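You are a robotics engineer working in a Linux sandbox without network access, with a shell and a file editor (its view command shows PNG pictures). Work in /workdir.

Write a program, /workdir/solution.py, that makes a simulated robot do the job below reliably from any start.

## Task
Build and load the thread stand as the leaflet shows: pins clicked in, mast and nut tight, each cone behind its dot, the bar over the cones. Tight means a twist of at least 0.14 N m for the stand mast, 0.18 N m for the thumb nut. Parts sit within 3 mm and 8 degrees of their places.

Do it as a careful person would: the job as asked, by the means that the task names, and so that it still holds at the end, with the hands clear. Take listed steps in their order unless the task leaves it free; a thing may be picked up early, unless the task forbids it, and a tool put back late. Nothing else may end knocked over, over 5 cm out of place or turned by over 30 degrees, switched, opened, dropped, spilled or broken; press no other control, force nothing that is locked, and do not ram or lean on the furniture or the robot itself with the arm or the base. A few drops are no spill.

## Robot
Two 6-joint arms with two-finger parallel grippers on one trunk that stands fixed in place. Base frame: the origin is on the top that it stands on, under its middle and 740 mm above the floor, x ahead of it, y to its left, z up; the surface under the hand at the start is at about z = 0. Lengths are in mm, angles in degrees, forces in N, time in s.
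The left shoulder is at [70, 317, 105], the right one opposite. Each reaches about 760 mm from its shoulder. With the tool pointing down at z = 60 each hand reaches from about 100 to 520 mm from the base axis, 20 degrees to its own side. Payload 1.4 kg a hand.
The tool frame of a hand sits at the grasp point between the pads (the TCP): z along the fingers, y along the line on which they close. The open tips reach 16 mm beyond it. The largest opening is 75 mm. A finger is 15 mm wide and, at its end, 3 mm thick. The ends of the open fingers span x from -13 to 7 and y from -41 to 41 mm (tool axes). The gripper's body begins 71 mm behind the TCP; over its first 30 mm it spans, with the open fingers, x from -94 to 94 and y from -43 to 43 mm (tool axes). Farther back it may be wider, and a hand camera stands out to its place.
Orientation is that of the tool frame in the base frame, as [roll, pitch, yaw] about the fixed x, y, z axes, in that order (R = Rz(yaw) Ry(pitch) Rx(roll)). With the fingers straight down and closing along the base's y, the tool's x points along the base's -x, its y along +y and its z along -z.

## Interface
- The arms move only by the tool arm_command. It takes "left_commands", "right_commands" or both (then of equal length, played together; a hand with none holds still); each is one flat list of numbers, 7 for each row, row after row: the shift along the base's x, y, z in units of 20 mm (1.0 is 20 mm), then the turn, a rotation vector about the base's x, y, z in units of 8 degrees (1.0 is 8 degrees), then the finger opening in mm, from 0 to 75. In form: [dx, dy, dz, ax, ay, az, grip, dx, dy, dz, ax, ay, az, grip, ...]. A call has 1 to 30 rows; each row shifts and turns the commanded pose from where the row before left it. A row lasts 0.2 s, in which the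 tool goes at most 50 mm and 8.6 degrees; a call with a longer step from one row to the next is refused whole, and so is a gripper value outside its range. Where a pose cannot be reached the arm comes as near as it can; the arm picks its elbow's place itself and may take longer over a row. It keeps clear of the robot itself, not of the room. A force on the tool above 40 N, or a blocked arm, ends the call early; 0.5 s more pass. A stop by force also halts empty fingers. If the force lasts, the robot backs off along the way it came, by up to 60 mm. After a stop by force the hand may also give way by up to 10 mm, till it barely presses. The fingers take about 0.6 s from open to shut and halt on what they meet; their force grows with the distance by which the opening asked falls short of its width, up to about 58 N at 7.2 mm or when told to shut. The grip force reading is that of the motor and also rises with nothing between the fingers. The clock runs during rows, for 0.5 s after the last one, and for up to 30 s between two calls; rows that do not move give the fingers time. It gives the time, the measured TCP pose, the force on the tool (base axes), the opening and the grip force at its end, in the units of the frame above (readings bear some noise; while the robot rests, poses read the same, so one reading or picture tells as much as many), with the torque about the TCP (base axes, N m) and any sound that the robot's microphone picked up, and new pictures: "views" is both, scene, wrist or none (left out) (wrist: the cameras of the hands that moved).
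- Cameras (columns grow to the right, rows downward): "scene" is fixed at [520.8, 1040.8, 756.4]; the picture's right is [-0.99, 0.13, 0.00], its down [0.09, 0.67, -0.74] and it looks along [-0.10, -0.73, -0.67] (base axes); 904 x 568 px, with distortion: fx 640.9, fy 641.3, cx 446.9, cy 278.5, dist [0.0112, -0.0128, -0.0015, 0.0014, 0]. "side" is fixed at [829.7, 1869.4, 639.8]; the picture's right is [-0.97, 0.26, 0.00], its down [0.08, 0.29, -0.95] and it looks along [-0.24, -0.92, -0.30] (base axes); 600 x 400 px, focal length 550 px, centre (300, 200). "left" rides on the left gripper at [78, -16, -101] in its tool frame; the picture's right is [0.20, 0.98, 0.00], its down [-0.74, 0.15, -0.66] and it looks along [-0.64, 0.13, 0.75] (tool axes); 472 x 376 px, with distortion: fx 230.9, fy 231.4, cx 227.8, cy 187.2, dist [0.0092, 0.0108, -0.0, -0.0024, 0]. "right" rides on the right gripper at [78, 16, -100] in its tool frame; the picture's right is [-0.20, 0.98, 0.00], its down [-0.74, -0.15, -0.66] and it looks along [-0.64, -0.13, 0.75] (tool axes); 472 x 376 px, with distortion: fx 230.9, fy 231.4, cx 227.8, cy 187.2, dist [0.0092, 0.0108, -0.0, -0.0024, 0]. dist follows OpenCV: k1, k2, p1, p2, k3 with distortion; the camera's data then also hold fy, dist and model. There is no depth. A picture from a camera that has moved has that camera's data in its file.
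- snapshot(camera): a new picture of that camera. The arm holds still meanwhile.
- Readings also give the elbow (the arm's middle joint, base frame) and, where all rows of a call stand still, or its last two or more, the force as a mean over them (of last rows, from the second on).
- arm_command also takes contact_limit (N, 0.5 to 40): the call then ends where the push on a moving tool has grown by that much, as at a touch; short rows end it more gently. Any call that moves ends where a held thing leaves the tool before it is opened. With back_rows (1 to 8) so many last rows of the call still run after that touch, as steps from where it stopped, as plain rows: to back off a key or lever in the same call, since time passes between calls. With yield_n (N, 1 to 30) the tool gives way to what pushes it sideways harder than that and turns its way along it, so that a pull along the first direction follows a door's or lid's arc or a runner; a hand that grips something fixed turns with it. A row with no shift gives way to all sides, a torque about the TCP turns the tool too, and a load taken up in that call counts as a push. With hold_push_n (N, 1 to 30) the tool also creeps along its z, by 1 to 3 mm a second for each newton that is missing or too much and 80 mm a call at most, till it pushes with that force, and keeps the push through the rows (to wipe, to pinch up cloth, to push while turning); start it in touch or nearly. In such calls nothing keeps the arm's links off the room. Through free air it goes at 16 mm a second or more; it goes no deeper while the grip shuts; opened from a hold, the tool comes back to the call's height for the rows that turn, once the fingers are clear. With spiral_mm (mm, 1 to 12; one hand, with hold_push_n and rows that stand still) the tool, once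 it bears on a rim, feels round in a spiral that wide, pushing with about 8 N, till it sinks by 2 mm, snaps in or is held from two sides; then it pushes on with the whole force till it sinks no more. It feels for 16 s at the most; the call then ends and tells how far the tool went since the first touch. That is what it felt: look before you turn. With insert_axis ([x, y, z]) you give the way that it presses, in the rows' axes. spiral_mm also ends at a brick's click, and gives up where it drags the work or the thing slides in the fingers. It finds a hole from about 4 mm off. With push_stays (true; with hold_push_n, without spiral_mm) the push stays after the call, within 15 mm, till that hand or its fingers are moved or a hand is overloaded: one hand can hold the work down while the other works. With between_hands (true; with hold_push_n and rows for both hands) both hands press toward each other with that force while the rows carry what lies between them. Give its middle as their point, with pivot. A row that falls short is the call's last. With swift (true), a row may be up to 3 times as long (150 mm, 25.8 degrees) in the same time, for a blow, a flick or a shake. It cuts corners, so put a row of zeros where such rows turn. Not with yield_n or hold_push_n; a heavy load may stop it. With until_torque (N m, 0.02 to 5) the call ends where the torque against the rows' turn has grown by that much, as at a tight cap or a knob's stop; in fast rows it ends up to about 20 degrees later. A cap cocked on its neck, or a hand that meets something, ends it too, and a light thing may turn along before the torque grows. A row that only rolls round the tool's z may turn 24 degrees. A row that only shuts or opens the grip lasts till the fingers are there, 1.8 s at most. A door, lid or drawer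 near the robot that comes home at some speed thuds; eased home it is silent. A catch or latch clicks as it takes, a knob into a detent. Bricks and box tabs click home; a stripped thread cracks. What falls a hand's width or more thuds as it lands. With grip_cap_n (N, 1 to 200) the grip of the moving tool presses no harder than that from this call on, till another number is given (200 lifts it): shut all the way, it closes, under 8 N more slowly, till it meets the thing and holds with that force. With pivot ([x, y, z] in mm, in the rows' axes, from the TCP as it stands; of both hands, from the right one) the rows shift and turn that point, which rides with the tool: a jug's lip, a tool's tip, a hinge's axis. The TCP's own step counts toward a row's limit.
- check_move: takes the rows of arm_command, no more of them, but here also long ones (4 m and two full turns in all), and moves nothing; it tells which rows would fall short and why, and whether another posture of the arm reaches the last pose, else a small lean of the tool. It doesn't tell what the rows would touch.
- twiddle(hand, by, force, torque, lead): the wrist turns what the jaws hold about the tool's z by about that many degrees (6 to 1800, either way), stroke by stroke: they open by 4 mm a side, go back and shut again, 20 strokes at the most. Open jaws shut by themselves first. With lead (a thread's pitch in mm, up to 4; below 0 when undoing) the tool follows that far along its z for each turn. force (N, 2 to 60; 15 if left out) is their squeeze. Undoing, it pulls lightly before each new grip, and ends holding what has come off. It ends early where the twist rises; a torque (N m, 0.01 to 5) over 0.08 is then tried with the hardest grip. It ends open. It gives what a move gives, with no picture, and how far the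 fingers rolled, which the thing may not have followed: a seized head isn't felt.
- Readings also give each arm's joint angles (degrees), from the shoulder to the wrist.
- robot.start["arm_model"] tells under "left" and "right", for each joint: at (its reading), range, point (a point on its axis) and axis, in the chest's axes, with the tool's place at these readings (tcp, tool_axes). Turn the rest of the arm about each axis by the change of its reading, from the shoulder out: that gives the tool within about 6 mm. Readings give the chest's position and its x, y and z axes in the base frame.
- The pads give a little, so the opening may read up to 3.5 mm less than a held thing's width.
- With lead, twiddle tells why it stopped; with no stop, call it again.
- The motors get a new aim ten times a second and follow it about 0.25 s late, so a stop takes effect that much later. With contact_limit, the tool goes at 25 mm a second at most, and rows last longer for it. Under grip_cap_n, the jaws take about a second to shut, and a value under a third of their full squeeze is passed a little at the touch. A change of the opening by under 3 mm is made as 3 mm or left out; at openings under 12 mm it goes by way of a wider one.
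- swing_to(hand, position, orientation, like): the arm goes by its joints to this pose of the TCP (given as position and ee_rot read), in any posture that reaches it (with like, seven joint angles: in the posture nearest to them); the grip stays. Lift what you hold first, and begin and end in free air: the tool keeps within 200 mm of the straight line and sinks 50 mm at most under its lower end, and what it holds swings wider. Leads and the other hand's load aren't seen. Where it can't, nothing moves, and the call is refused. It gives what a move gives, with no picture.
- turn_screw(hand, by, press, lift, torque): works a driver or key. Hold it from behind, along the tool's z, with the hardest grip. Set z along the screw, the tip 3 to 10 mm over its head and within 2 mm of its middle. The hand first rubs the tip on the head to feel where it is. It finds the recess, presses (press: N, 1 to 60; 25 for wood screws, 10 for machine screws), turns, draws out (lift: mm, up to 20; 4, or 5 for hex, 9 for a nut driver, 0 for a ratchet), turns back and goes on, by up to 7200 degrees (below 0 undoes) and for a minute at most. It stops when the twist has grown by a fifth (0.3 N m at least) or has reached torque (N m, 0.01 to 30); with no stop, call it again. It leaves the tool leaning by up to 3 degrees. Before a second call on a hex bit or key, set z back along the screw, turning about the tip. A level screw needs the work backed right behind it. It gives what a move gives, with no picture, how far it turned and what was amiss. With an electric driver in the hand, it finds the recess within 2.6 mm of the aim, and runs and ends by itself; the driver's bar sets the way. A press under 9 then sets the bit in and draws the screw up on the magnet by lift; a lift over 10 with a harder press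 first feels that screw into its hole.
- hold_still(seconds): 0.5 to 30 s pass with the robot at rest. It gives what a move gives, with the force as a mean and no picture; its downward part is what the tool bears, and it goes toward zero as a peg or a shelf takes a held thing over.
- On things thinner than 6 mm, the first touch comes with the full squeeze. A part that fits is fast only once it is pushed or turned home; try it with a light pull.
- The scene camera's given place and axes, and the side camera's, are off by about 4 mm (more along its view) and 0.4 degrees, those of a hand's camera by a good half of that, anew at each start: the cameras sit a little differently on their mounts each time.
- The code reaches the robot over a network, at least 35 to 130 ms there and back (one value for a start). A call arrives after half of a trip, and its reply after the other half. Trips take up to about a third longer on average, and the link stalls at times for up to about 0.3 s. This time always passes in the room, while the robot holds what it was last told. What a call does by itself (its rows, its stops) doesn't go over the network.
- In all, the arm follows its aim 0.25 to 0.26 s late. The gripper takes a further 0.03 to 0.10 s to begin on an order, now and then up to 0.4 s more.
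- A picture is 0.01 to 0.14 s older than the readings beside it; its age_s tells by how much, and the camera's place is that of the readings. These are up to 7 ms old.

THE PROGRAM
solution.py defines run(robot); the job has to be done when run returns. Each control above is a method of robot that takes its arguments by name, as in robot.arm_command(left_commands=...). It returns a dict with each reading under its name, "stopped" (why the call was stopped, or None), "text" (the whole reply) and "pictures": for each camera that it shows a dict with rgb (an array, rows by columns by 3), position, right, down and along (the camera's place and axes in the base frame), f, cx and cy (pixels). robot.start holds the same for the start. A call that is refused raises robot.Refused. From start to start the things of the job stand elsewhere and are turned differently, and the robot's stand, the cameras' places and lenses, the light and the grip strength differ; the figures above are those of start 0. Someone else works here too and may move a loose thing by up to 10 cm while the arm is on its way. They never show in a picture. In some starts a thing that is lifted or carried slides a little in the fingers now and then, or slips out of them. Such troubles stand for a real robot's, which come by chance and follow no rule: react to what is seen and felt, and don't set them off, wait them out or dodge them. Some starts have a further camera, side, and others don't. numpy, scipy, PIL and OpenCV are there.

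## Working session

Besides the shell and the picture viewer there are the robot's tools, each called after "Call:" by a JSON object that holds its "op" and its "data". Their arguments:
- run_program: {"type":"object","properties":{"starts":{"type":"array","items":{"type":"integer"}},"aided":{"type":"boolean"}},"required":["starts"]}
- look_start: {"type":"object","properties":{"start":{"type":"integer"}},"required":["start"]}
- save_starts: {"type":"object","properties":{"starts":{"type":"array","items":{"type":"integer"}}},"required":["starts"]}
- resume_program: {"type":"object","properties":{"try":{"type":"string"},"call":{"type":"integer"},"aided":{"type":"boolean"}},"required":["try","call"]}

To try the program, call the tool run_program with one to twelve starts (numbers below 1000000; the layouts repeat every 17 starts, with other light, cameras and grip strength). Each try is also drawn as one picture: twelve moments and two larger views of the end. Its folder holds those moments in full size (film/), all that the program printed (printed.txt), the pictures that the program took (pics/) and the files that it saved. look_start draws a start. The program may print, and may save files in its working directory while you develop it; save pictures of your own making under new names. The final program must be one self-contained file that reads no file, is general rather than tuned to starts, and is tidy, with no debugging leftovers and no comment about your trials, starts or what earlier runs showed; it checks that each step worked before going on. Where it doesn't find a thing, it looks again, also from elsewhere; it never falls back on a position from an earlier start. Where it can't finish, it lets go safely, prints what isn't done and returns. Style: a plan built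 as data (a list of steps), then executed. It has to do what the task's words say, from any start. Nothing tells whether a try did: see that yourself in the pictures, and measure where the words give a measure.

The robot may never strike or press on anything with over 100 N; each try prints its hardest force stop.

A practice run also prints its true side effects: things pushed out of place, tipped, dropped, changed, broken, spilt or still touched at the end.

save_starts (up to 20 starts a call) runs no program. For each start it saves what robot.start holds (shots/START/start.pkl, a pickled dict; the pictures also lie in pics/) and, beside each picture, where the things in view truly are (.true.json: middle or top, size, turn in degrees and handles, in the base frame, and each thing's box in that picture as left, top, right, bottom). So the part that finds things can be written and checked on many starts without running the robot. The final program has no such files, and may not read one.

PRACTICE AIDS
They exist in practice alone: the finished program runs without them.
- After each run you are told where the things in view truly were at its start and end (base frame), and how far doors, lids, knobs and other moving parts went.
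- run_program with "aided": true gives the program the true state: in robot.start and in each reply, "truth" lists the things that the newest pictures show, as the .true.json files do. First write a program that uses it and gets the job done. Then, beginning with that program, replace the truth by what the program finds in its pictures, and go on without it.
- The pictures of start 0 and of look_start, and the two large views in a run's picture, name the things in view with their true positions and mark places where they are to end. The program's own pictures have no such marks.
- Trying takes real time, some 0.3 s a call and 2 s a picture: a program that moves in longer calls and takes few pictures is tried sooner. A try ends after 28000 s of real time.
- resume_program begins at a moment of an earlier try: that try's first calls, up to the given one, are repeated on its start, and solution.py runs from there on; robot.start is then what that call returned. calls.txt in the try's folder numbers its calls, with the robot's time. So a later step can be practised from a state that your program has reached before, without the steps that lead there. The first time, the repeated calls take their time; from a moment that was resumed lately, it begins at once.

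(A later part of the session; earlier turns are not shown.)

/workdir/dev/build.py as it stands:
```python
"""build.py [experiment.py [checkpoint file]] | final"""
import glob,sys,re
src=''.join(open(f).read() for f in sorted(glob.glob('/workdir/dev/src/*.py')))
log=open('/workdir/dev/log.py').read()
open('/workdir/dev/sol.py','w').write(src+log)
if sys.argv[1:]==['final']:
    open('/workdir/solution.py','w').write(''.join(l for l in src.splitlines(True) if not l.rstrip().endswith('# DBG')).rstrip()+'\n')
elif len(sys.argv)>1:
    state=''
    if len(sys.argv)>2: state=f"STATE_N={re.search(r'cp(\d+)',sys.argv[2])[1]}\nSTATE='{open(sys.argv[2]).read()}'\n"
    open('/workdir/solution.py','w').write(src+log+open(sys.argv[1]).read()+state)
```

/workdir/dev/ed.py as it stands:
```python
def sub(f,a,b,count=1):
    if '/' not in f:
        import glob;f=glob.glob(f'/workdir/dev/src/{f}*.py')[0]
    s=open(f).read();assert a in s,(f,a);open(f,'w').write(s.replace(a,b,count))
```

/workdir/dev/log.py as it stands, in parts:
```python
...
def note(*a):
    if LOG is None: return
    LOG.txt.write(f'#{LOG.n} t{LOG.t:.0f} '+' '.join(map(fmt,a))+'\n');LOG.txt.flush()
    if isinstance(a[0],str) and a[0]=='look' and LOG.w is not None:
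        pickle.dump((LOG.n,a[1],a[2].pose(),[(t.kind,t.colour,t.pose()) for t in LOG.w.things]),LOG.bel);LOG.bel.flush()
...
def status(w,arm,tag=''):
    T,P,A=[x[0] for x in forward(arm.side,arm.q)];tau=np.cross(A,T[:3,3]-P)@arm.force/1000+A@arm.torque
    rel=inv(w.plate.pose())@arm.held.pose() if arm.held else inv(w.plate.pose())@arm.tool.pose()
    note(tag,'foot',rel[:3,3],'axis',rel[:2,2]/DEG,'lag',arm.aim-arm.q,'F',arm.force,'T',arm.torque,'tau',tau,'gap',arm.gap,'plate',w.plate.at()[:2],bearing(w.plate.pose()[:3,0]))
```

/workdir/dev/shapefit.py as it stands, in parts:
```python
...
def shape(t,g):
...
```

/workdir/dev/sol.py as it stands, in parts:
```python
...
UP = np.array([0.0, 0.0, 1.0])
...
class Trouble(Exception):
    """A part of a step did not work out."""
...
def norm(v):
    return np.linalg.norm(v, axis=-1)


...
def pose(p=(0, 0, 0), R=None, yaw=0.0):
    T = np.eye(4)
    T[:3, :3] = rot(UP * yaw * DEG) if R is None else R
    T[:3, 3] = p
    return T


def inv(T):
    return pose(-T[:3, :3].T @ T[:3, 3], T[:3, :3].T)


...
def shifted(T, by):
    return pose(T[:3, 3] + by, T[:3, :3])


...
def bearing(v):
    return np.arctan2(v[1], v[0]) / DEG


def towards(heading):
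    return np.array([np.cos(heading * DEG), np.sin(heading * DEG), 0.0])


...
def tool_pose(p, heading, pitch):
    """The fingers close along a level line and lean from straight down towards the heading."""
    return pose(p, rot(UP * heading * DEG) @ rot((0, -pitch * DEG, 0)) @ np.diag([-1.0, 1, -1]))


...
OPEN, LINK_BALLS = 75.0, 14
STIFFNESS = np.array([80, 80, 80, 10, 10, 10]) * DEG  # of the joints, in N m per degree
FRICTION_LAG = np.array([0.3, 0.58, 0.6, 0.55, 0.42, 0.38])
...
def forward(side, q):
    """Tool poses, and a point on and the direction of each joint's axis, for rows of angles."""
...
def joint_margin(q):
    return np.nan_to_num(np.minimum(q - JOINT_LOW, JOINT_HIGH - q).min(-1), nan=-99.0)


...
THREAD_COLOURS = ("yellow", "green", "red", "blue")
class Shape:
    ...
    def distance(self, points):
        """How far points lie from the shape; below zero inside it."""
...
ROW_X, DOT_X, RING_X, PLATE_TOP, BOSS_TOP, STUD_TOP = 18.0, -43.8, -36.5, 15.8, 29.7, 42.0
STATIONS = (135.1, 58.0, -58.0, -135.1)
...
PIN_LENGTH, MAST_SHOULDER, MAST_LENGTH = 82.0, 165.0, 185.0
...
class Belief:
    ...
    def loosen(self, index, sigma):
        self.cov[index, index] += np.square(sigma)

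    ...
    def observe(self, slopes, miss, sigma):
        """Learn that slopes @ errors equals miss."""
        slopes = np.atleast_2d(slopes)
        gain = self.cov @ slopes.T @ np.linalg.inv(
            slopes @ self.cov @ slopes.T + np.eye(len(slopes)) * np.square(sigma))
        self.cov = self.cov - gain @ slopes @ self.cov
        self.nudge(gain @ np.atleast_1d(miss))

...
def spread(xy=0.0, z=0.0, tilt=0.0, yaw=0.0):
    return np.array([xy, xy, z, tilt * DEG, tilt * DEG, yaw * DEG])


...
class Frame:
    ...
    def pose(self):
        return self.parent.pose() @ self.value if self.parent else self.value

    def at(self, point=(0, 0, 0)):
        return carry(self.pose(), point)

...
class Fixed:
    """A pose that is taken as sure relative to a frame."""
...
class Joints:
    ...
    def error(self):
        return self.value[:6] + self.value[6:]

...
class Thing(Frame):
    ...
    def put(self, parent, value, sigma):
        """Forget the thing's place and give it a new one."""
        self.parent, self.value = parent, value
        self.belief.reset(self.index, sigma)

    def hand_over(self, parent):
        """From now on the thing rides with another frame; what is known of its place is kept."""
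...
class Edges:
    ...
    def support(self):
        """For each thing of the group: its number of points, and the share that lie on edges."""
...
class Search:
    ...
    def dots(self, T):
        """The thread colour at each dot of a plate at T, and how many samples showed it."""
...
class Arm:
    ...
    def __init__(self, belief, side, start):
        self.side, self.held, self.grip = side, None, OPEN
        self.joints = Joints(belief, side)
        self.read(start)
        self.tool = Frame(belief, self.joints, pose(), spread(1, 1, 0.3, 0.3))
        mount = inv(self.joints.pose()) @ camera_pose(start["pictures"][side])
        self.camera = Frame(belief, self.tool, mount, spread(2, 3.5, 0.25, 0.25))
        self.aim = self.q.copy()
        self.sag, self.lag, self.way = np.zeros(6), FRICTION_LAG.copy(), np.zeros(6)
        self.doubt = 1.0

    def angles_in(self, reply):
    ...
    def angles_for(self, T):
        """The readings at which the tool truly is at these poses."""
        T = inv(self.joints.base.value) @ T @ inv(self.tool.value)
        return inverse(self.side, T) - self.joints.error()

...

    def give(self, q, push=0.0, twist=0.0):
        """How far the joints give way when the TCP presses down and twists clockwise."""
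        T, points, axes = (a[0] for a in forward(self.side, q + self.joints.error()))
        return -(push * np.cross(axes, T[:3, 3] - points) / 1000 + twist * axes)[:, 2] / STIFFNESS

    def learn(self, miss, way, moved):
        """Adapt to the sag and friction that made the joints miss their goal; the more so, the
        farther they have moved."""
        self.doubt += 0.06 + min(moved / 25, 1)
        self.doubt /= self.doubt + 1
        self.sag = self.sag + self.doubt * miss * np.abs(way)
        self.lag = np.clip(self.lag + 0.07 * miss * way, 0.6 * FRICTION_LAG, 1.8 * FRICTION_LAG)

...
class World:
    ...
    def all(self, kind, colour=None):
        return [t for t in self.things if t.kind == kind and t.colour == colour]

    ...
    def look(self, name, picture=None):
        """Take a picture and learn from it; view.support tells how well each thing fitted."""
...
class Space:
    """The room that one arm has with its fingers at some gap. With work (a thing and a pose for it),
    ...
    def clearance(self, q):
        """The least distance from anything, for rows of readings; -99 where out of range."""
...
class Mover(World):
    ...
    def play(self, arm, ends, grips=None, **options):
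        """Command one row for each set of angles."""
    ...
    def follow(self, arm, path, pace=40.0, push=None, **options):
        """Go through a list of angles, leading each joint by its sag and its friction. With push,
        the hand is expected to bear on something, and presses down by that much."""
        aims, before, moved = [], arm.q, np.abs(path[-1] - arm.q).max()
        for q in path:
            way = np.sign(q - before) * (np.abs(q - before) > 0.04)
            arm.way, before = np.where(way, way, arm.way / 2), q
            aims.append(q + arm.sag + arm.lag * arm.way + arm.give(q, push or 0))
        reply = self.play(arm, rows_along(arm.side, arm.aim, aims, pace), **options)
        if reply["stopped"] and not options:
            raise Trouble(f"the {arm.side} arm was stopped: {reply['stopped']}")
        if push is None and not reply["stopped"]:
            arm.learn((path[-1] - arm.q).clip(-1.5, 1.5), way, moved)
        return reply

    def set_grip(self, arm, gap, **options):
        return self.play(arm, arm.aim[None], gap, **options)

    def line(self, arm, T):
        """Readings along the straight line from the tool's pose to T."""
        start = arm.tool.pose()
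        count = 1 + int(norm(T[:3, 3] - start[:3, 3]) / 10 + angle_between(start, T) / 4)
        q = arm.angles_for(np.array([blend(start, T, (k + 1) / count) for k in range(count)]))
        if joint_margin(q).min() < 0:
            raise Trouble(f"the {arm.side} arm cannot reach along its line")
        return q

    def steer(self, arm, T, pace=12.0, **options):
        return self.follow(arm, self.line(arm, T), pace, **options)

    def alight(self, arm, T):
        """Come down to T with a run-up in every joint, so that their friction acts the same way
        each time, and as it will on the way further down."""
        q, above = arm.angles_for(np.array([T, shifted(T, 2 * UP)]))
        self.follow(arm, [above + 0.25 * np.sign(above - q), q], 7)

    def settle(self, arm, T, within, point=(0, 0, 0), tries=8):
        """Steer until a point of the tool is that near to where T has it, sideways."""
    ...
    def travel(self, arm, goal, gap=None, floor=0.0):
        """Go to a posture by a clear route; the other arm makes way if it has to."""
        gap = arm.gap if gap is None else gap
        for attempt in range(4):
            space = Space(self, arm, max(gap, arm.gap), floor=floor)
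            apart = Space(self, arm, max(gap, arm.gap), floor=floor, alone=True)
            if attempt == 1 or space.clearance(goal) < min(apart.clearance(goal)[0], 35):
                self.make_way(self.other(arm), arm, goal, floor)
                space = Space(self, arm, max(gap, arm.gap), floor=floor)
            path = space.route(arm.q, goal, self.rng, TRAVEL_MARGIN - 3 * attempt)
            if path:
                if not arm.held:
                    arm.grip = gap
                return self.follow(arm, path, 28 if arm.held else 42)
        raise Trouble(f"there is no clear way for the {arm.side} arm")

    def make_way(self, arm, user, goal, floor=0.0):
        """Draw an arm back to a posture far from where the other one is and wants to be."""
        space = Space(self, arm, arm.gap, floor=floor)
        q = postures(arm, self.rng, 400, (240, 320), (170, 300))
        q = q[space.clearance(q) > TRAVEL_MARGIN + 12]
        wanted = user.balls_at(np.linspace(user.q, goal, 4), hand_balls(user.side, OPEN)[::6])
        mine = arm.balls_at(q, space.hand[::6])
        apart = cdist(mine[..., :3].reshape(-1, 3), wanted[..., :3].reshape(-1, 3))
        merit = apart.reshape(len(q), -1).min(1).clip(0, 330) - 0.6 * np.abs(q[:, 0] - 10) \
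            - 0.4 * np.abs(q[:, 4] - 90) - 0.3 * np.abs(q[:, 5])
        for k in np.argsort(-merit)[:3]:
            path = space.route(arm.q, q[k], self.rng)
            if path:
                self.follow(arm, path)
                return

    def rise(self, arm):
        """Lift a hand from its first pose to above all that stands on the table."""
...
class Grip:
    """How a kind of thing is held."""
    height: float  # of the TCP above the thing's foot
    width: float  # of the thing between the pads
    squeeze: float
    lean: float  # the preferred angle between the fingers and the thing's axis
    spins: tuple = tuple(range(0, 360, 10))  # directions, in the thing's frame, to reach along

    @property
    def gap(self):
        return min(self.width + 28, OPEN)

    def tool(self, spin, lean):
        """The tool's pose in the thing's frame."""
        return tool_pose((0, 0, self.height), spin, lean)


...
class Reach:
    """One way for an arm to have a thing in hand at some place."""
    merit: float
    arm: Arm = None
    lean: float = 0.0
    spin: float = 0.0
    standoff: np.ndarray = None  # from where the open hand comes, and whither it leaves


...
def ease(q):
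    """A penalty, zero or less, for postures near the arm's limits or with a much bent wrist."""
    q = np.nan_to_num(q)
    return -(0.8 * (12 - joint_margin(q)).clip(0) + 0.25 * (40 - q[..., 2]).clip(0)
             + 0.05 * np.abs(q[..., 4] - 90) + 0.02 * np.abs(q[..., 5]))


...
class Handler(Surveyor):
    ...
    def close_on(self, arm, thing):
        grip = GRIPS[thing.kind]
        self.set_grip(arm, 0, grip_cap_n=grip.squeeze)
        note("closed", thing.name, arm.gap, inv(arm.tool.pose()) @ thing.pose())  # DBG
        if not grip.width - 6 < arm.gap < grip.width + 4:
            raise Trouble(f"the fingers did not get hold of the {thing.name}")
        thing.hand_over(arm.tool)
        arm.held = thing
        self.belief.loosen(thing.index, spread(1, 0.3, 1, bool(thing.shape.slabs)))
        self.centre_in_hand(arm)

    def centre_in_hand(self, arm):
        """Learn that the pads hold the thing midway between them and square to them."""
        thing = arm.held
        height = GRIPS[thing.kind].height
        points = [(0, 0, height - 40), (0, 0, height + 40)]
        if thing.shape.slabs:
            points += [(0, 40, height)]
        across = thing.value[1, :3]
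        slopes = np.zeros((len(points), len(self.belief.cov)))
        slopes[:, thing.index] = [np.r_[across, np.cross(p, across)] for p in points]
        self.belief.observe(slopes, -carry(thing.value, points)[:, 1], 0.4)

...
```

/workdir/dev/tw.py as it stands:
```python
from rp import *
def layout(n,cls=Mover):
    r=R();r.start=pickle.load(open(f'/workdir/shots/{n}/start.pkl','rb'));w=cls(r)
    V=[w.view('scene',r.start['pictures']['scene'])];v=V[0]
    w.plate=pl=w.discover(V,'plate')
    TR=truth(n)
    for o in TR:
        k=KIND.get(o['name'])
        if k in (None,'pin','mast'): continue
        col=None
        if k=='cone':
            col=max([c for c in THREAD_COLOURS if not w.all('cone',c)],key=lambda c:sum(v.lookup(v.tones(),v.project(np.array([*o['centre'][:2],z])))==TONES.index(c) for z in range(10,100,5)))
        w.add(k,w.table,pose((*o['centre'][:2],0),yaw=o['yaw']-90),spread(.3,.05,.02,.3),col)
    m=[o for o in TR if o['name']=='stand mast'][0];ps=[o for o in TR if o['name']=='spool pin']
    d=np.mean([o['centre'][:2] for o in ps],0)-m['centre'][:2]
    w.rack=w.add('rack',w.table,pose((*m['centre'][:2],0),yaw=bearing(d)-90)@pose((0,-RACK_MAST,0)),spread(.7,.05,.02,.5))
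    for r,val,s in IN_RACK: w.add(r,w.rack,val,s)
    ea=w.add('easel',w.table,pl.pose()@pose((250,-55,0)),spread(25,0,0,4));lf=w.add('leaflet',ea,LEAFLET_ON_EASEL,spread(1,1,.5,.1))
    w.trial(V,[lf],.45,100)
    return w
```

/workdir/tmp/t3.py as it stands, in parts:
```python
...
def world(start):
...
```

```bash
cd /workdir && python3 - <<'E'
import sys;sys.path.insert(0,'dev')
from ed import sub
sub('50','''        self.sag, self.lag, self.way = np.zeros(6), FRICTION_LAG.copy(), np.zeros(6)
        self.doubt = 1.0
''','''        self.lag, self.way, self.doubt = FRICTION_LAG.copy(), np.zeros(6), 1.0
''')
sub('50',"self.side, self.held, self.grip = side, None, OPEN","self.side, self.held, self.grip, self.parked = side, None, OPEN, False")
sub('50','''        self.sag = self.sag + self.doubt * miss * np.abs(way)
''','''        self.aim = self.aim - self.doubt * miss * np.abs(way)
''')
sub('50','''    def give(self, q, push=0.0, twist=0.0):
        """How far the joints give way when the TCP presses down and twists clockwise."""
        T, points, axes = (a[0] for a in forward(self.side, q + self.joints.error()))
        return -(push * np.cross(axes, T[:3, 3] - points) / 1000 + twist * axes)[:, 2] / STIFFNESS
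''','''    def give(self, q, push):
        """How far the joints give way when the TCP presses down with a force."""
        T, points, axes = (a[0] for a in forward(self.side, q + self.joints.error()))
        return push * np.cross(T[:3, 3] - points, axes)[:, 2] / 1000 / STIFFNESS
''')
sub('60','q + arm.sag + arm.lag','q + arm.lag')
sub('60','leading each joint by its sag and its friction. With push,','leading each joint by the lag of its friction. With push,')
sub('60','''            if path:
                if not arm.held:
                    arm.grip = gap
''','''            if path:
                arm.parked = False
                if not arm.held:
                    arm.grip = gap
''')
sub('60','''                self.follow(arm, path)
                return
''','''                self.follow(arm, path)
                arm.parked = True
                return
''')
sub('60','''    def line(self''','''    def relax(self, arm):
        """Stop pressing and twisting."""
        arm.way = np.zeros(6)
        self.play(arm, np.linspace(arm.aim, arm.q, 4)[1:])

    def line(self''')
sub('dev/log.py',"'lag',arm.aim-arm.q,'F',arm.force,'T',arm.torque,'tau',tau,","'lag',arm.aim-arm.q,'F',arm.force,'T',arm.torque,")
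E
cat > dev/src/70_grasp.py <<'E'
# ---------------------------------------------------------------- choosing how to hold things

@dataclass(frozen=True)
class Grip:
    """How a kind of thing is held."""
    height: float  # of the TCP above the thing's foot
    width: float  # of the thing between the pads
    squeeze: float
    lean: float  # the preferred angle between the fingers and the thing's axis
    setback: float = 0.0  # how far the TCP stays short of that axis
    spins: tuple = tuple(range(0, 360, 10))  # directions, in the thing's frame, to reach along

    @property
    def wide(self):
        return self.width + 26

    @property
    def loose(self):
        return self.width + 16

    def tool(self, spin, lean):
        """The tool's pose in the thing's frame."""
        return tool_pose(self.height * UP - self.setback * towards(spin), spin, lean)


GRIPS = {"mast": Grip(134, 24, 40, 25), "pin": Grip(60, 12, 60, 15),
         "holder": Grip(26, 31, 30, 15), "cone": Grip(82, 44, 25, 20),
         "bar": Grip(20, 22, 60, 35, 8, (90, 270)), "nut": Grip(21, 29, 40, 35, 6),
         "cushion": Grip(27.5, 38, 25, 40, 6)}
LEANS = np.arange(5, 56, 5.0)
LIFT = 32.0


@dataclass
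class Reach:
    """One way for an arm to have a thing in hand at some place."""
    merit: float
    arm: Arm = None
    place: np.ndarray = None  # the thing's pose
    lean: float = 0.0
    spin: float = 0.0
    standoff: np.ndarray = None  # from where the open hand comes, or whither it leaves


NO_REACH = Reach(-99.0)


def ease(q):
    """A penalty, zero or less, for postures near the arm's limits or with a much bent wrist."""
    q = np.nan_to_num(q)
    return -(0.8 * (12 - joint_margin(q)).clip(0) + 0.25 * (40 - q[..., 2]).clip(0)
             + 0.05 * np.abs(q[..., 4] - 90) + 0.02 * np.abs(q[..., 5]))


def comfort(space, poses):
    """The merit of poses of the tool, by their room and their posture; -99 where impossible."""
    q = space.arm.angles_for(poses)
    room = space.clearance(q)
    return np.where(room < 3, -99, 3 * (room - 9).clip(None, 0) + 0.5 * room.clip(9, 22) + ease(q))


def reaches(world, arm, thing, T, gap, rise, sweep):
    """For each lean, the best reach at a thing at T with the fingers open by gap. The thing comes or
    leaves straight up by rise, and is turned by sweep to either side."""
    grip = GRIPS[thing.kind]
    space = Space(world, arm, gap, alone=True, work=(thing, T))
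    options = list(itertools.product(LEANS, grip.spins))
    tools = np.array([T @ grip.tool(spin, lean) for lean, spin in options])
    merit = np.full(len(options), 99.0)

    def worth(poses):
        out, live = np.full(len(poses), -99.0), merit > -20
        if live.any():
            out[live] = comfort(space, poses[live])
        return out

    def moved(by):
        out = tools.copy()
        out[:, :3, 3] += by
        return out

    for turn in {0, sweep, -sweep, sweep / 2, -sweep / 2}:
        merit = np.minimum(merit, worth(T @ pose(yaw=turn) @ inv(T) @ tools))
    for part in (1, 0.5):
        merit = np.minimum(merit, worth(moved(part * rise * UP)) + 3)
    top = max(carry(T, piece)[:, 2].max() for piece in thing.shape.hulls)
    ways = [np.outer(top + 40 - tools[:, 2, 3], UP),
            np.cross(UP, tools[:, :3, 1]) * (grip.width / 2 + 45) + 25 * UP]
    exits = [np.min([worth(moved(part * way)) + 4 * part for part in (1, 0.7, 0.35)], 0) - 2 * k
             for k, way in enumerate(ways)]
    merit = np.minimum(merit, np.max(exits, 0))
    best = dict.fromkeys(LEANS, NO_REACH)
    for k, (lean, spin) in enumerate(options):
        if merit[k] > best[lean].merit:
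            best[lean] = Reach(merit[k], arm, T, lean, spin, ways[np.argmax(exits, 0)[k]][k])
    return list(best.values())


def takes(world, thing, T):
    """The reaches, by arm and lean, for taking a thing that stands at T."""
    return [reach for arm in world.arms.values()
            for reach in reaches(world, arm, thing, T, GRIPS[thing.kind].wide, LIFT, 0)]


def puts(world, thing, places, rise=LIFT, sweep=0):
    """The reaches, by arm and lean, for putting a thing at the best of some places."""
    found = [[reach for arm in world.arms.values()
              for reach in reaches(world, arm, thing, T, GRIPS[thing.kind].loose, rise, sweep)]
             for T in places]
    return [max(rivals, key=lambda reach: reach.merit) for rivals in zip(*found)]


@dataclass
class Carry:
    """A thing with a take and a put by the same arm at the same lean."""
    thing: Thing
    take: Reach
    put: Reach

    @property
    def merit(self):
        merits = self.take.merit, self.put.merit
        return min(merits) + 0.2 * max(merits) - 0.12 * abs(self.put.lean - GRIPS[self.thing.kind].lean)


def best_carry(thing, take_reaches, put_reaches):
    return max((Carry(thing, *pair) for pair in zip(take_reaches, put_reaches)), key=lambda c: c.merit)


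def free_spots(world, thing, count):
    """Poses on the bare table between the arms and the plate, well away from everything else."""
    spots, balls = [], thing.shape.balls()
    for _ in range(40 * count):
        T = world.table.pose() @ pose(world.rng.uniform((170, -330, 0), (600, 400, 0)),
                                      yaw=world.rng.uniform(0, 180))
        points = carry(T, balls[:, :3])
        gaps = [other.shape.distance(carry(inv(other.pose()), points)).min()
                for other in world.things if other is not thing]
        if min(gaps) > 45 and points[:, 0].min() > 135 and len(spots) < count:
            spots.append(T)
    return spots


def relay(world, thing, put_reaches):
    """The best way in two carries by a spot on the table: its merit and the first carry."""
    first_takes, best = takes(world, thing, thing.pose()), (-99.0, None)
    for T in free_spots(world, thing, 30):
        second = best_carry(thing, takes(world, thing, T), put_reaches)
        if second.merit > best[0]:
            first = best_carry(thing, first_takes, puts(world, thing, [T]))
            best = max(best, (min(first.merit, second.merit), first), key=lambda entry: entry[0])
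        if best[0] > 6:
            break
    return best


E
cat > dev/src/80_hands.py <<'E'
# ---------------------------------------------------------------- taking and putting

# Where to try next, in the table's plane, when a part has come down on the rim of its guide.
PROBES = [np.zeros(3)] * 2 + [r * towards(a) for r, step in ((1.8, 240), (1.8, 300), (3.2, 140))
                              for a in np.arange(3 if r < 2 else 9) * step + step / 2]


class Handler(Surveyor):
    """Takes things, brings them to their places by sight and by touch, and lets them go."""

    def take(self, thing, reach):
        arm, grip = reach.arm, GRIPS[thing.kind]

        def goal(part=0.0):
            return shifted(thing.pose() @ grip.tool(reach.spin, reach.lean), part * reach.standoff)

        if not self.other(arm).parked:
            self.make_way(self.other(arm), arm, arm.angles_for(goal(1))[0])
        self.travel(arm, arm.angles_for(goal(1))[0], grip.wide)
        arm.retreat = reach.standoff * 0
        self.expect(arm, thing)
        self.settle(arm, goal(1), 3, tries=2)
        self.steer(arm, goal(0.35))
        self.expect(arm, thing)
        self.steer(arm, goal())
        self.look(arm.side)
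        self.settle(arm, goal(), 1.3)
        self.close_on(arm, thing)
        thing.hand_over(arm.tool)
        arm.held, arm.spin = thing, reach.spin
        self.belief.loosen(thing.index, spread(1, 0.3, 1, bool(thing.shape.slabs)))
        self.centre_in_hand(arm)
        self.steer(arm, shifted(arm.tool.pose(), LIFT * UP), push=0)
        arm.doubt += 2
        self.check_hold(arm)

    def expect(self, arm, thing):
        """Make sure that the hand's camera shows a thing where it is believed to be."""
        count, share = self.look(arm.side).support.get(thing, (0, 0))
        if count >= 10 and share < 0.45:
            raise Astray(thing)

    def close_on(self, arm, thing, squeeze=None):
        grip = GRIPS[thing.kind]
        self.set_grip(arm, 0, grip_cap_n=squeeze or grip.squeeze)
        note("closed", thing.name, arm.gap, inv(thing.pose()) @ arm.tool.pose())  # DBG
        if not grip.width - 6 < arm.gap < grip.width + 4:
            raise Trouble(f"the fingers did not get hold of the {thing.name}")

    def centre_in_hand(self, arm):
        """Learn that the pads hold the thing midway between them and square to them."""
        thing = arm.held
        height = GRIPS[thing.kind].height
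        points = [(0, 0, height - 40), (0, 0, height + 40)]
        if thing.shape.slabs:
            points += [(0, 40, height)]
        across = thing.value[1, :3]
        slopes = np.zeros((len(points), len(self.belief.cov)))
        slopes[:, thing.index] = [np.r_[across, np.cross(p, across)] for p in points]
        self.belief.observe(slopes, -carry(thing.value, points)[:, 1], 0.4)

    def check_hold(self, arm):
        """Look whether the thing is still in the hand, and whether it has slid there."""
        thing = arm.held
        if arm.gap < GRIPS[thing.kind].width - 7:
            raise Trouble(f"the {thing.name} has slipped out of the fingers")
        view = self.look(arm.side)
        note("inhand", thing.value, view.support.get(thing))  # DBG
        return view

    def holding_at(self, reach, height=0.0, aside=(0, 0, 0)):
        """The tool's pose that has the held thing at some height over its place."""
        arm = reach.arm
        T = reach.place.pose() @ pose(height * UP + aside, yaw=reach.spin - arm.spin)
        return T @ inv(arm.held.value)

    def offset(self, reach):
        """Where the held thing's foot is, seen from its place."""
        return carry(inv(reach.place.pose()), reach.arm.held.at())

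    def bring(self, reach, height):
        arm = reach.arm
        self.travel(arm, arm.angles_for(self.holding_at(reach, height))[0])
        self.check_hold(arm)

    def enter(self, reach, mouth):
        """Lower the held thing into the mouth of its guide, feeling for it if need be."""
        arm = reach.arm
        self.steer(arm, self.holding_at(reach, mouth + 7))
        for aside in PROBES:
            self.check_hold(arm)
            for _ in range(4):
                self.alight(arm, self.holding_at(reach, mouth + 4, aside))
                if norm((self.offset(reach) - aside)[:2]) < 1.2:
                    break
            before = self.offset(reach)  # DBG
            here, below = arm.angles_for(np.array([self.holding_at(reach, mouth + z) for z in (4, -8)]))
            self.play(arm, arm.aim + np.outer(np.linspace(0.2, 1, 5), below - here))
            note("probe", aside, before - mouth * UP, self.offset(reach) - mouth * UP, arm.force)  # DBG
            if self.offset(reach)[2] < mouth - 3:
                return
            self.steer(arm, self.holding_at(reach, mouth + 6), push=0)
        raise Trouble(f"the {arm.held.name} did not find its way in")

    def lower(self, reach):
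        """Go on down till the held thing bears on something; returns its height over its place."""
        arm = reach.arm
        self.steer(arm, self.holding_at(reach, 0), 8, push=0)
        return self.press(reach, 3)

    def press(self, reach, push):
        height = self.offset(reach)[2]
        self.steer(reach.arm, self.holding_at(reach, height - 1), push=push)
        note("press", push, self.offset(reach), reach.arm.force)  # DBG
        return self.offset(reach)[2]

    def settle_in(self, reach, sigma):
        """From now on the held thing counts as standing at its place, as high as it has got."""
        arm, place = reach.arm, reach.place
        T = pose(self.offset(reach)[2] * UP, yaw=reach.spin - arm.spin)
        arm.held.put(place.parent, place.value @ T, sigma)
        arm.held, arm.doubt = None, arm.doubt + 2

    def let_go(self, reach, thing):
        arm = reach.arm
        self.relax(arm)
        self.set_grip(arm, GRIPS[thing.kind].loose)
        self.steer(arm, shifted(arm.tool.pose(), reach.standoff))
        return self.look(arm.side)


E
cat > dev/src/85_fasten.py <<'E'
# ---------------------------------------------------------------- fastening

TIGHT = {"mast": 0.14, "nut": 0.18}  # N m
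TWIST_MARGIN = 0.08


class Builder(Handler):
    """Fastens the parts that are in their places."""

    def arc(self, reach, thing, start, end, **options):
        """Turn the hand about a thing's axis from one spin to another."""
        grip = GRIPS[thing.kind]
        spins = np.linspace(start, end, 2 + int(abs(end - start) / 5))[1:]
        poses = [thing.pose() @ grip.tool(spin, reach.lean) for spin in spins]
        self.follow(reach.arm, reach.arm.angles_for(np.array(poses)), **options)

    def stroke_ends(self, reach, thing, spin):
        """The spins between which the hand can turn freely about a thing."""
        grip = GRIPS[thing.kind]
        space = Space(self, reach.arm, grip.loose, work=(thing, thing.pose()))
        ends = []
        for sense in (1, -1):
            spins = spin + sense * np.arange(0, 61, 5)
            merit = comfort(space, np.array([thing.pose() @ grip.tool(s, reach.lean) for s in spins]))
            free = np.cumprod(merit[1:] >= min(0, reach.merit - 2)).sum()
            ends.append(spins[max(free, 3)])
        return ends

    def screw(self, reach, thing):
        """Turn a part clockwise, stroke by stroke, till two strokes in a row end against its seat.
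        The squeeze is such that the pads slip before the thread comes to harm."""
        arm, grip = reach.arm, GRIPS[thing.kind]
        spin = bearing(inv(thing.pose())[:3, :3] @ np.cross(arm.tool.pose()[:3, 1], UP))
        first, last = self.stroke_ends(reach, thing, spin)
        idle, tight, turn, squeeze = [], 0, 0, grip.squeeze
        while turn < 3000:
            self.arc(reach, thing, spin, last, pace=16, push=2)
            turn, twist = turn + spin - last, arm.torque[2] - np.median(idle or [0.1])
            note("stroke", spin, last, turn, twist, arm.torque[2], thing.value[:3, 3])  # DBG
            tight = tight + 1 if twist > TIGHT[thing.kind] + TWIST_MARGIN else 0
            if tight == 2:
                return
            if not tight and twist > 0.13:
                squeeze += 6
            self.relax(arm)
            self.set_grip(arm, grip.loose)
            spin = last + 25 if tight else first
            self.arc(reach, thing, last, spin, pace=26)
            idle.append(-arm.torque[2])
            self.belief.loosen(thing.index, spread(z=0.5))
            self.look(arm.side)
            self.settle(arm, thing.pose() @ grip.tool(spin, reach.lean), 1.5, tries=4, height=1.2)
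            self.close_on(arm, thing, squeeze)
        raise Trouble(f"the {thing.name} does not get tight")

    def click(self, reach):
        """Press a part down harder and harder till it clicks home."""
        for push in (8, 14, 20, 26, 31):
            self.press(reach, push)
        self.press(reach, 0)


E
python3 - <<'E'
import sys;sys.path.insert(0,'/workdir/dev')
from ed import sub
sub('00','''    """A part of a step did not work out."""
''','''    """A part of a step did not work out."""


class Astray(Trouble):
    """A thing is not where it was believed to be."""

    def __init__(self, thing):
        super().__init__(f"the {thing.name} is not where it was")
        self.thing = thing
''')
sub('60','def settle(self, arm, T, within, point=(0, 0, 0), tries=8):','def settle(self, arm, T, within, tries=6, height=2.0):')
sub('60','''        """Steer until a point of the tool is that near to where T has it, sideways."""''','''        """Steer until the tool is that near to T, sideways and in height."""''')
sub('60','carry(T, point) - arm.tool.at(point)','T[:3, 3] - arm.tool.at()')
sub('60','abs(miss[2]) < 2 + within','abs(miss[2]) < height')
sub('60',', arm.angles_for(T)[0] - arm.q)  # DBG',')  # DBG')
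sub('70','place: np.ndarray = None  # the thing\'s pose','place: Fixed = None  # where the thing is, or is to go')
sub('70','def reaches(world, arm, thing, T, gap, rise, sweep):\n    """For each lean, the best reach at a thing at T with the fingers open by gap. The thing comes or\n    leaves straight up by rise, and is turned by sweep to either side."""\n    grip = GRIPS[thing.kind]','def reaches(world, arm, thing, place, gap, rise, sweep):\n    """For each lean, the best reach at a thing at a place with the fingers open by gap. The thing\n    comes or leaves straight up by rise, and is turned by sweep to either side."""\n    grip, T = GRIPS[thing.kind], place.pose()')
sub('70','Reach(merit[k], arm, T, lean','Reach(merit[k], arm, place, lean')
sub('70','''def takes(world, thing, T):
    """The reaches, by arm and lean, for taking a thing that stands at T."""''','''def takes(world, thing, place):
    """The reaches, by arm and lean, for taking a thing that stands at a place."""''')
sub('70','thing, T, GRIPS[thing.kind].wide','thing, place, GRIPS[thing.kind].wide')
sub('70','thing, T, GRIPS[thing.kind].loose, rise, sweep)]\n             for T in places]','thing, place, GRIPS[thing.kind].loose, rise, sweep)]\n             for place in places]')
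sub('70','spots.append(T)','spots.append(Fixed(world.table, T))')
sub('70','takes(world, thing, thing.pose())','takes(world, thing, thing)')
sub('70','''    for T in free_spots(world, thing, 30):
        second = best_carry(thing, takes(world, thing, T), put_reaches)''','''    for spot in free_spots(world, thing, 30):
        second = best_carry(thing, takes(world, thing, spot), put_reaches)''')
sub('70','puts(world, thing, [T])','puts(world, thing, [spot])')
sub('70','"""Poses on the bare table','"""Places on the bare table')
E
cat > dev/src/90_plan.py <<'E'
# ---------------------------------------------------------------- the plan

@dataclass(frozen=True)
class Step:
    """A part and its place on the plate."""
    kind: str
    foot: tuple  # in the plate's frame
    mouth: float  # how far above its place the part meets what guides it there
    fastening: str = None
    dot: int = None  # the dot whose colour the part has to have

    def __str__(self):
        return f"the {self.kind} at {self.foot[1]:.0f} mm along the row"


PIN_FOOT, FLANGE = 16.0, 4.0
PIN_TOP, BAR_FOOT = PIN_FOOT + PIN_LENGTH, BOSS_TOP + MAST_SHOULDER
PLAN = [
    Step("mast", (ROW_X, 0, BOSS_TOP), STUD_TOP - BOSS_TOP, "screw"),
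    *(Step("pin", (ROW_X, y, PIN_FOOT), BOSS_TOP - PIN_FOOT, "click") for y in STATIONS),
    *(Step("holder", (ROW_X, y, BOSS_TOP), PIN_TOP - BOSS_TOP) for y in STATIONS),
    *(Step("cone", (ROW_X, STATIONS[k], BOSS_TOP + FLANGE), PIN_TOP - BOSS_TOP - FLANGE, dot=k)
      for k in (1, 2, 0, 3)),
    Step("bar", (ROW_X, 0, BAR_FOOT), MAST_LENGTH - MAST_SHOULDER, "swivel"),
    Step("nut", (ROW_X, 0, BAR_FOOT + 10), MAST_LENGTH - MAST_SHOULDER - 10, "screw"),
    Step("cushion", (RING_X, 0, PLATE_TOP), 7.2),
]
HOVER = 16.0


class Job(Builder):
    """Carries out the plan."""

    def seat_reaches(self, step, thing):
        yaws = range(0, 180, 15) if step.fastening == "swivel" else [0]
        places = [Fixed(self.plate, self.plate.pose() @ pose(step.foot, yaw=yaw)) for yaw in yaws]
        return puts(self, thing, places, step.mouth + HOVER, 30 * (step.fastening == "screw"))

    def choose(self, step, later):
        """The carry for a step that leaves the best ones for the later steps of its kind; if none
        is good, the first carry of a relay."""
        colour = None if step.dot is None else self.dots[step.dot]
        parts = [t for t in self.all(step.kind, colour) if t.parent is not self.plate]
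        steps = [step] + [s for s in later if (s.kind, s.dot) == (step.kind, step.dot)]
        seats = [self.seat_reaches(s, parts[0]) for s in steps]
        carries = [[best_carry(part, reach, seat) for seat in seats]
                   for part, reach in ((part, takes(self, part, part)) for part in parts)]
        order = max(itertools.permutations(carries),
                    key=lambda rows: sum(np.clip(row[k].merit, -8, 9) for k, row in enumerate(rows)))
        direct = order[0][0]
        if direct.merit < 0 and direct.thing.parent is self.table:
            merit, first = relay(self, direct.thing, seats[0])
            if merit > direct.merit + 3:
                return first
        if direct.merit < -20:
            raise Trouble(f"no arm can bring the {direct.thing.name} to its place")
        return direct

    def set_down(self, carry):
        self.bring(carry.put, 25)
        self.lower(carry.put)
        self.settle_in(carry.put, spread(3, 0.1, 0.03, 2))
        carry.thing.value[2, 3] = 0
        self.let_go(carry.put, carry.thing)

    def mount(self, step, carry):
        reach, thing = carry.put, carry.thing
        self.bring(reach, step.mouth + HOVER)
        self.enter(reach, step.mouth)
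        self.lower(reach)
        if step.fastening == "click":
            self.click(reach)
        self.settle_in(reach, spread(0.4, 1.5, 0.5, 3 * bool(thing.shape.slabs)))
        if step.fastening == "screw":
            self.screw(reach, thing)
        view = self.let_go(reach, thing)
        note("MOUNTED", thing.name, thing.value, view.support.get(thing))  # DBG

    def perform(self, step, later):
        while True:
            carry = self.choose(step, later)
            note("CARRY", carry.thing.name, carry.merit, carry.take.arm.side, carry.take.lean, carry.take.spin, carry.put.spin, carry.put.place.pose())  # DBG
            self.take(carry.thing, carry.take)
            if carry.put.place.parent is self.plate:
                return self.mount(step, carry)
            self.set_down(carry)
E
cat > tmp/t20.py <<'E'
import sys;sys.path.insert(0,'/workdir/dev')
from tw import *
for n in map(int,sys.argv[1:]):
    w=layout(n,Job);w.dots=THREAD_COLOURS;t0=time.time();out=f'{n} y{w.plate.at()[1]:.0f}'
    for k,s in enumerate(PLAN):
        try:
            for i in range(3):
                c=w.choose(s,PLAN[k+1:]);out+=f' {s.kind[:3]}:{c.take.arm.side[0]}{c.take.lean:.0f}/{c.merit:.0f}'
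                c.thing.put(c.put.place.parent,c.put.place.value,spread())
                if c.thing.parent is w.plate: break
                out+='>'
            if s.kind=='bar': c.thing.value=pose(s.foot)
        except (Trouble,IndexError) as e:
            out+=f' {s.kind.upper()}!'
            P=[t for t in w.all(s.kind,None if s.dot is None else w.dots[s.dot]) if t.parent is not w.plate]
            if P: P[0].put(w.plate,pose(s.foot),spread())
    print(out,'%.0fs'%(time.time()-t0),flush=True)
E
python3 dev/build.py; export OMP_NUM_THREADS=1; (python3 tmp/t20.py 0 1 2 3 4 5 6 7 8 > tmp/o1.txt 2>&1 &  python3 tmp/t20.py 9 10 11 12 13 14 15 16 > tmp/o2.txt 2>&1; wait); cat tmp/o1.txt tmp/o2.txt
```

```text
0 y199 mas:l25/4 pin:l15/4 pin:l10/3 pin:l15/2 pin:l15/4 hol:l30/5 hol:l10/2 hol:l15/4 hol:l35/4 con:l20/1 con:r45/3 con:l30/5 con:l20/6 bar:l35/4 nut:l35/7 CUSHION! 27s
1 y-103 mas:r25/4 pin:l15/4 pin:r15/3 pin:r10/1 pin:r15/4 hol:l20/6 hol:l45/3 hol:r35/2 hol:r15/6 con:r40/4> con:l35/4 con:r30/3 con:r35/4 con:r20/6 bar:r35/5 nut:r40/7 cus:r45/9 26s
2 y-151 mas:r25/4 pin:r15/4 pin:r15/3 pin:r55/1 pin:r15/4 hol:l20/6 hol:l45/3 hol:r5/4 hol:r35/4 con:r40/4> con:l40/4 con:r30/3 con:r25/6 con:r20/6 bar:r35/5 nut:r35/7 cus:r45/9 25s
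3 y-51 mas:r25/4 pin:l15/4 pin:r20/2 pin:r55/1 pin:r15/4 hol:l15/6 hol:l35/3 hol:r50/0 hol:l45/3 con:l50/3 con:r30/3 con:r40/4 con:r20/6 bar:l40/6 nut:r35/7 cus:r45/8 14s
4 y-105 mas:r25/4 pin:l15/4 pin:r15/3 pin:r55/1 pin:r15/4 hol:l15/6 hol:l45/3 hol:r35/1 hol:r15/6 con:r20/6> con:l35/4 con:r30/3 con:r30/5 con:r20/6 bar:r30/4 nut:r35/6 cus:r40/8 29s
5 y-104 mas:r25/4 pin:l15/4 pin:r15/3 pin:r55/1 pin:r15/4 hol:l20/5 hol:l35/3 hol:r40/2 hol:r15/6 con:r40/4> con:l35/4 con:r30/3 con:r35/4 con:r20/6 bar:r35/4 nut:r35/7 cus:r45/8 25s
6 y1 mas:l30/4 pin:l15/4 pin:l55/1 pin:r55/1 pin:r15/4 hol:l15/6 hol:l35/2 hol:l15/6> hol:r35/2 hol:l40/4 con:l40/3 con:r30/3 con:r45/3 con:r20/6 bar:l35/7 nut:r40/7 cus:r45/8 24s
7 y-97 mas:r25/4 pin:l15/4 pin:r15/3 pin:r55/1 pin:r15/4 hol:l15/6 hol:l45/3 hol:r50/1 hol:r30/5 con:r40/4> con:l35/4 con:r30/3 con:r35/4 con:r20/6 bar:r30/4 nut:r35/7 cus:r45/9 24s
8 y13 mas:r30/4 pin:l15/4 pin:l55/1 pin:r55/1 pin:r15/4 hol:l15/6 hol:l35/2 hol:r35/2 hol:l40/4 con:l40/3 con:r30/3 con:l55/2 con:r20/6 bar:l35/7 nut:l40/7 cus:l45/8 14s
9 y-151 mas:r25/4 pin:l15/4 pin:r15/3 pin:r10/1 pin:r15/4 hol:l20/6 hol:l45/3 hol:r45/1 hol:r15/6 con:r20/0 con:r30/2 con:r25/6 con:r20/6 bar:r35/4 nut:r35/7 cus:r40/8 15s
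10 y-149 mas:r25/4 pin:r15/4 pin:r15/3 pin:r10/1 pin:r15/4 hol:l25/5 hol:r15/5 hol:r5/3 hol:r20/6 con:r40/4> con:l40/4 con:r30/3 con:r30/5 con:r20/6 BAR! nut:r35/7 cus:r45/9 32s
11 y-205 mas:r25/4 pin:r15/4 pin:r15/3 pin:r10/2 pin:r15/4 hol:l30/4 hol:r15/5 hol:r5/4 hol:r25/5 con:r20/5 con:r35/2 con:r20/6 con:r20/6 bar:r35/5 nut:r35/8 cus:r45/10 15s
12 y-102 mas:r25/4 pin:l15/4 pin:r15/3 pin:r10/1 pin:r15/4 hol:l15/6 hol:l45/3 hol:r40/2 hol:r15/6 con:r40/4> con:l35/4 con:r30/3 con:r30/5 con:r20/6 bar:l35/7> bar:r35/6 NUT! cus:r45/9 26s
13 y-107 mas:r25/4 pin:l15/4 pin:r15/3 pin:r55/1 pin:r15/4 hol:l15/6 hol:r15/5 hol:r35/2 hol:r25/5 con:r40/4> con:l35/4 con:r30/3 con:r30/5 con:r20/6 bar:l40/6> bar:r35/6 nut:r35/7 cus:l45/8 26s
14 y-197 mas:r25/4 pin:r15/4 pin:r15/3 pin:r10/1 pin:r15/4 hol:l30/5 hol:r15/5 hol:r5/4 hol:r20/6 con:r20/0 con:r30/2 con:r20/6 con:r20/6 bar:r35/5 nut:r35/8 cus:r45/10 14s
15 y-89 mas:r25/4 pin:l15/4 pin:r15/3 pin:r10/1 pin:r15/4 hol:l15/6 hol:r15/6 hol:r35/2 hol:r30/4 con:r40/4> con:l35/4 con:r30/3 con:r30/5 con:r20/6 bar:r30/4 nut:r35/7 cus:r45/9 26s
16 y-104 mas:r25/4 pin:l15/4 pin:r15/3 pin:r55/1 pin:r15/4 hol:l15/6 hol:l45/3 hol:r35/2 hol:r15/6 con:r40/4> con:l35/4 con:r30/3 con:r30/5 con:r20/6 bar:r35/5 nut:r35/6 cus:l45/8 25s
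```

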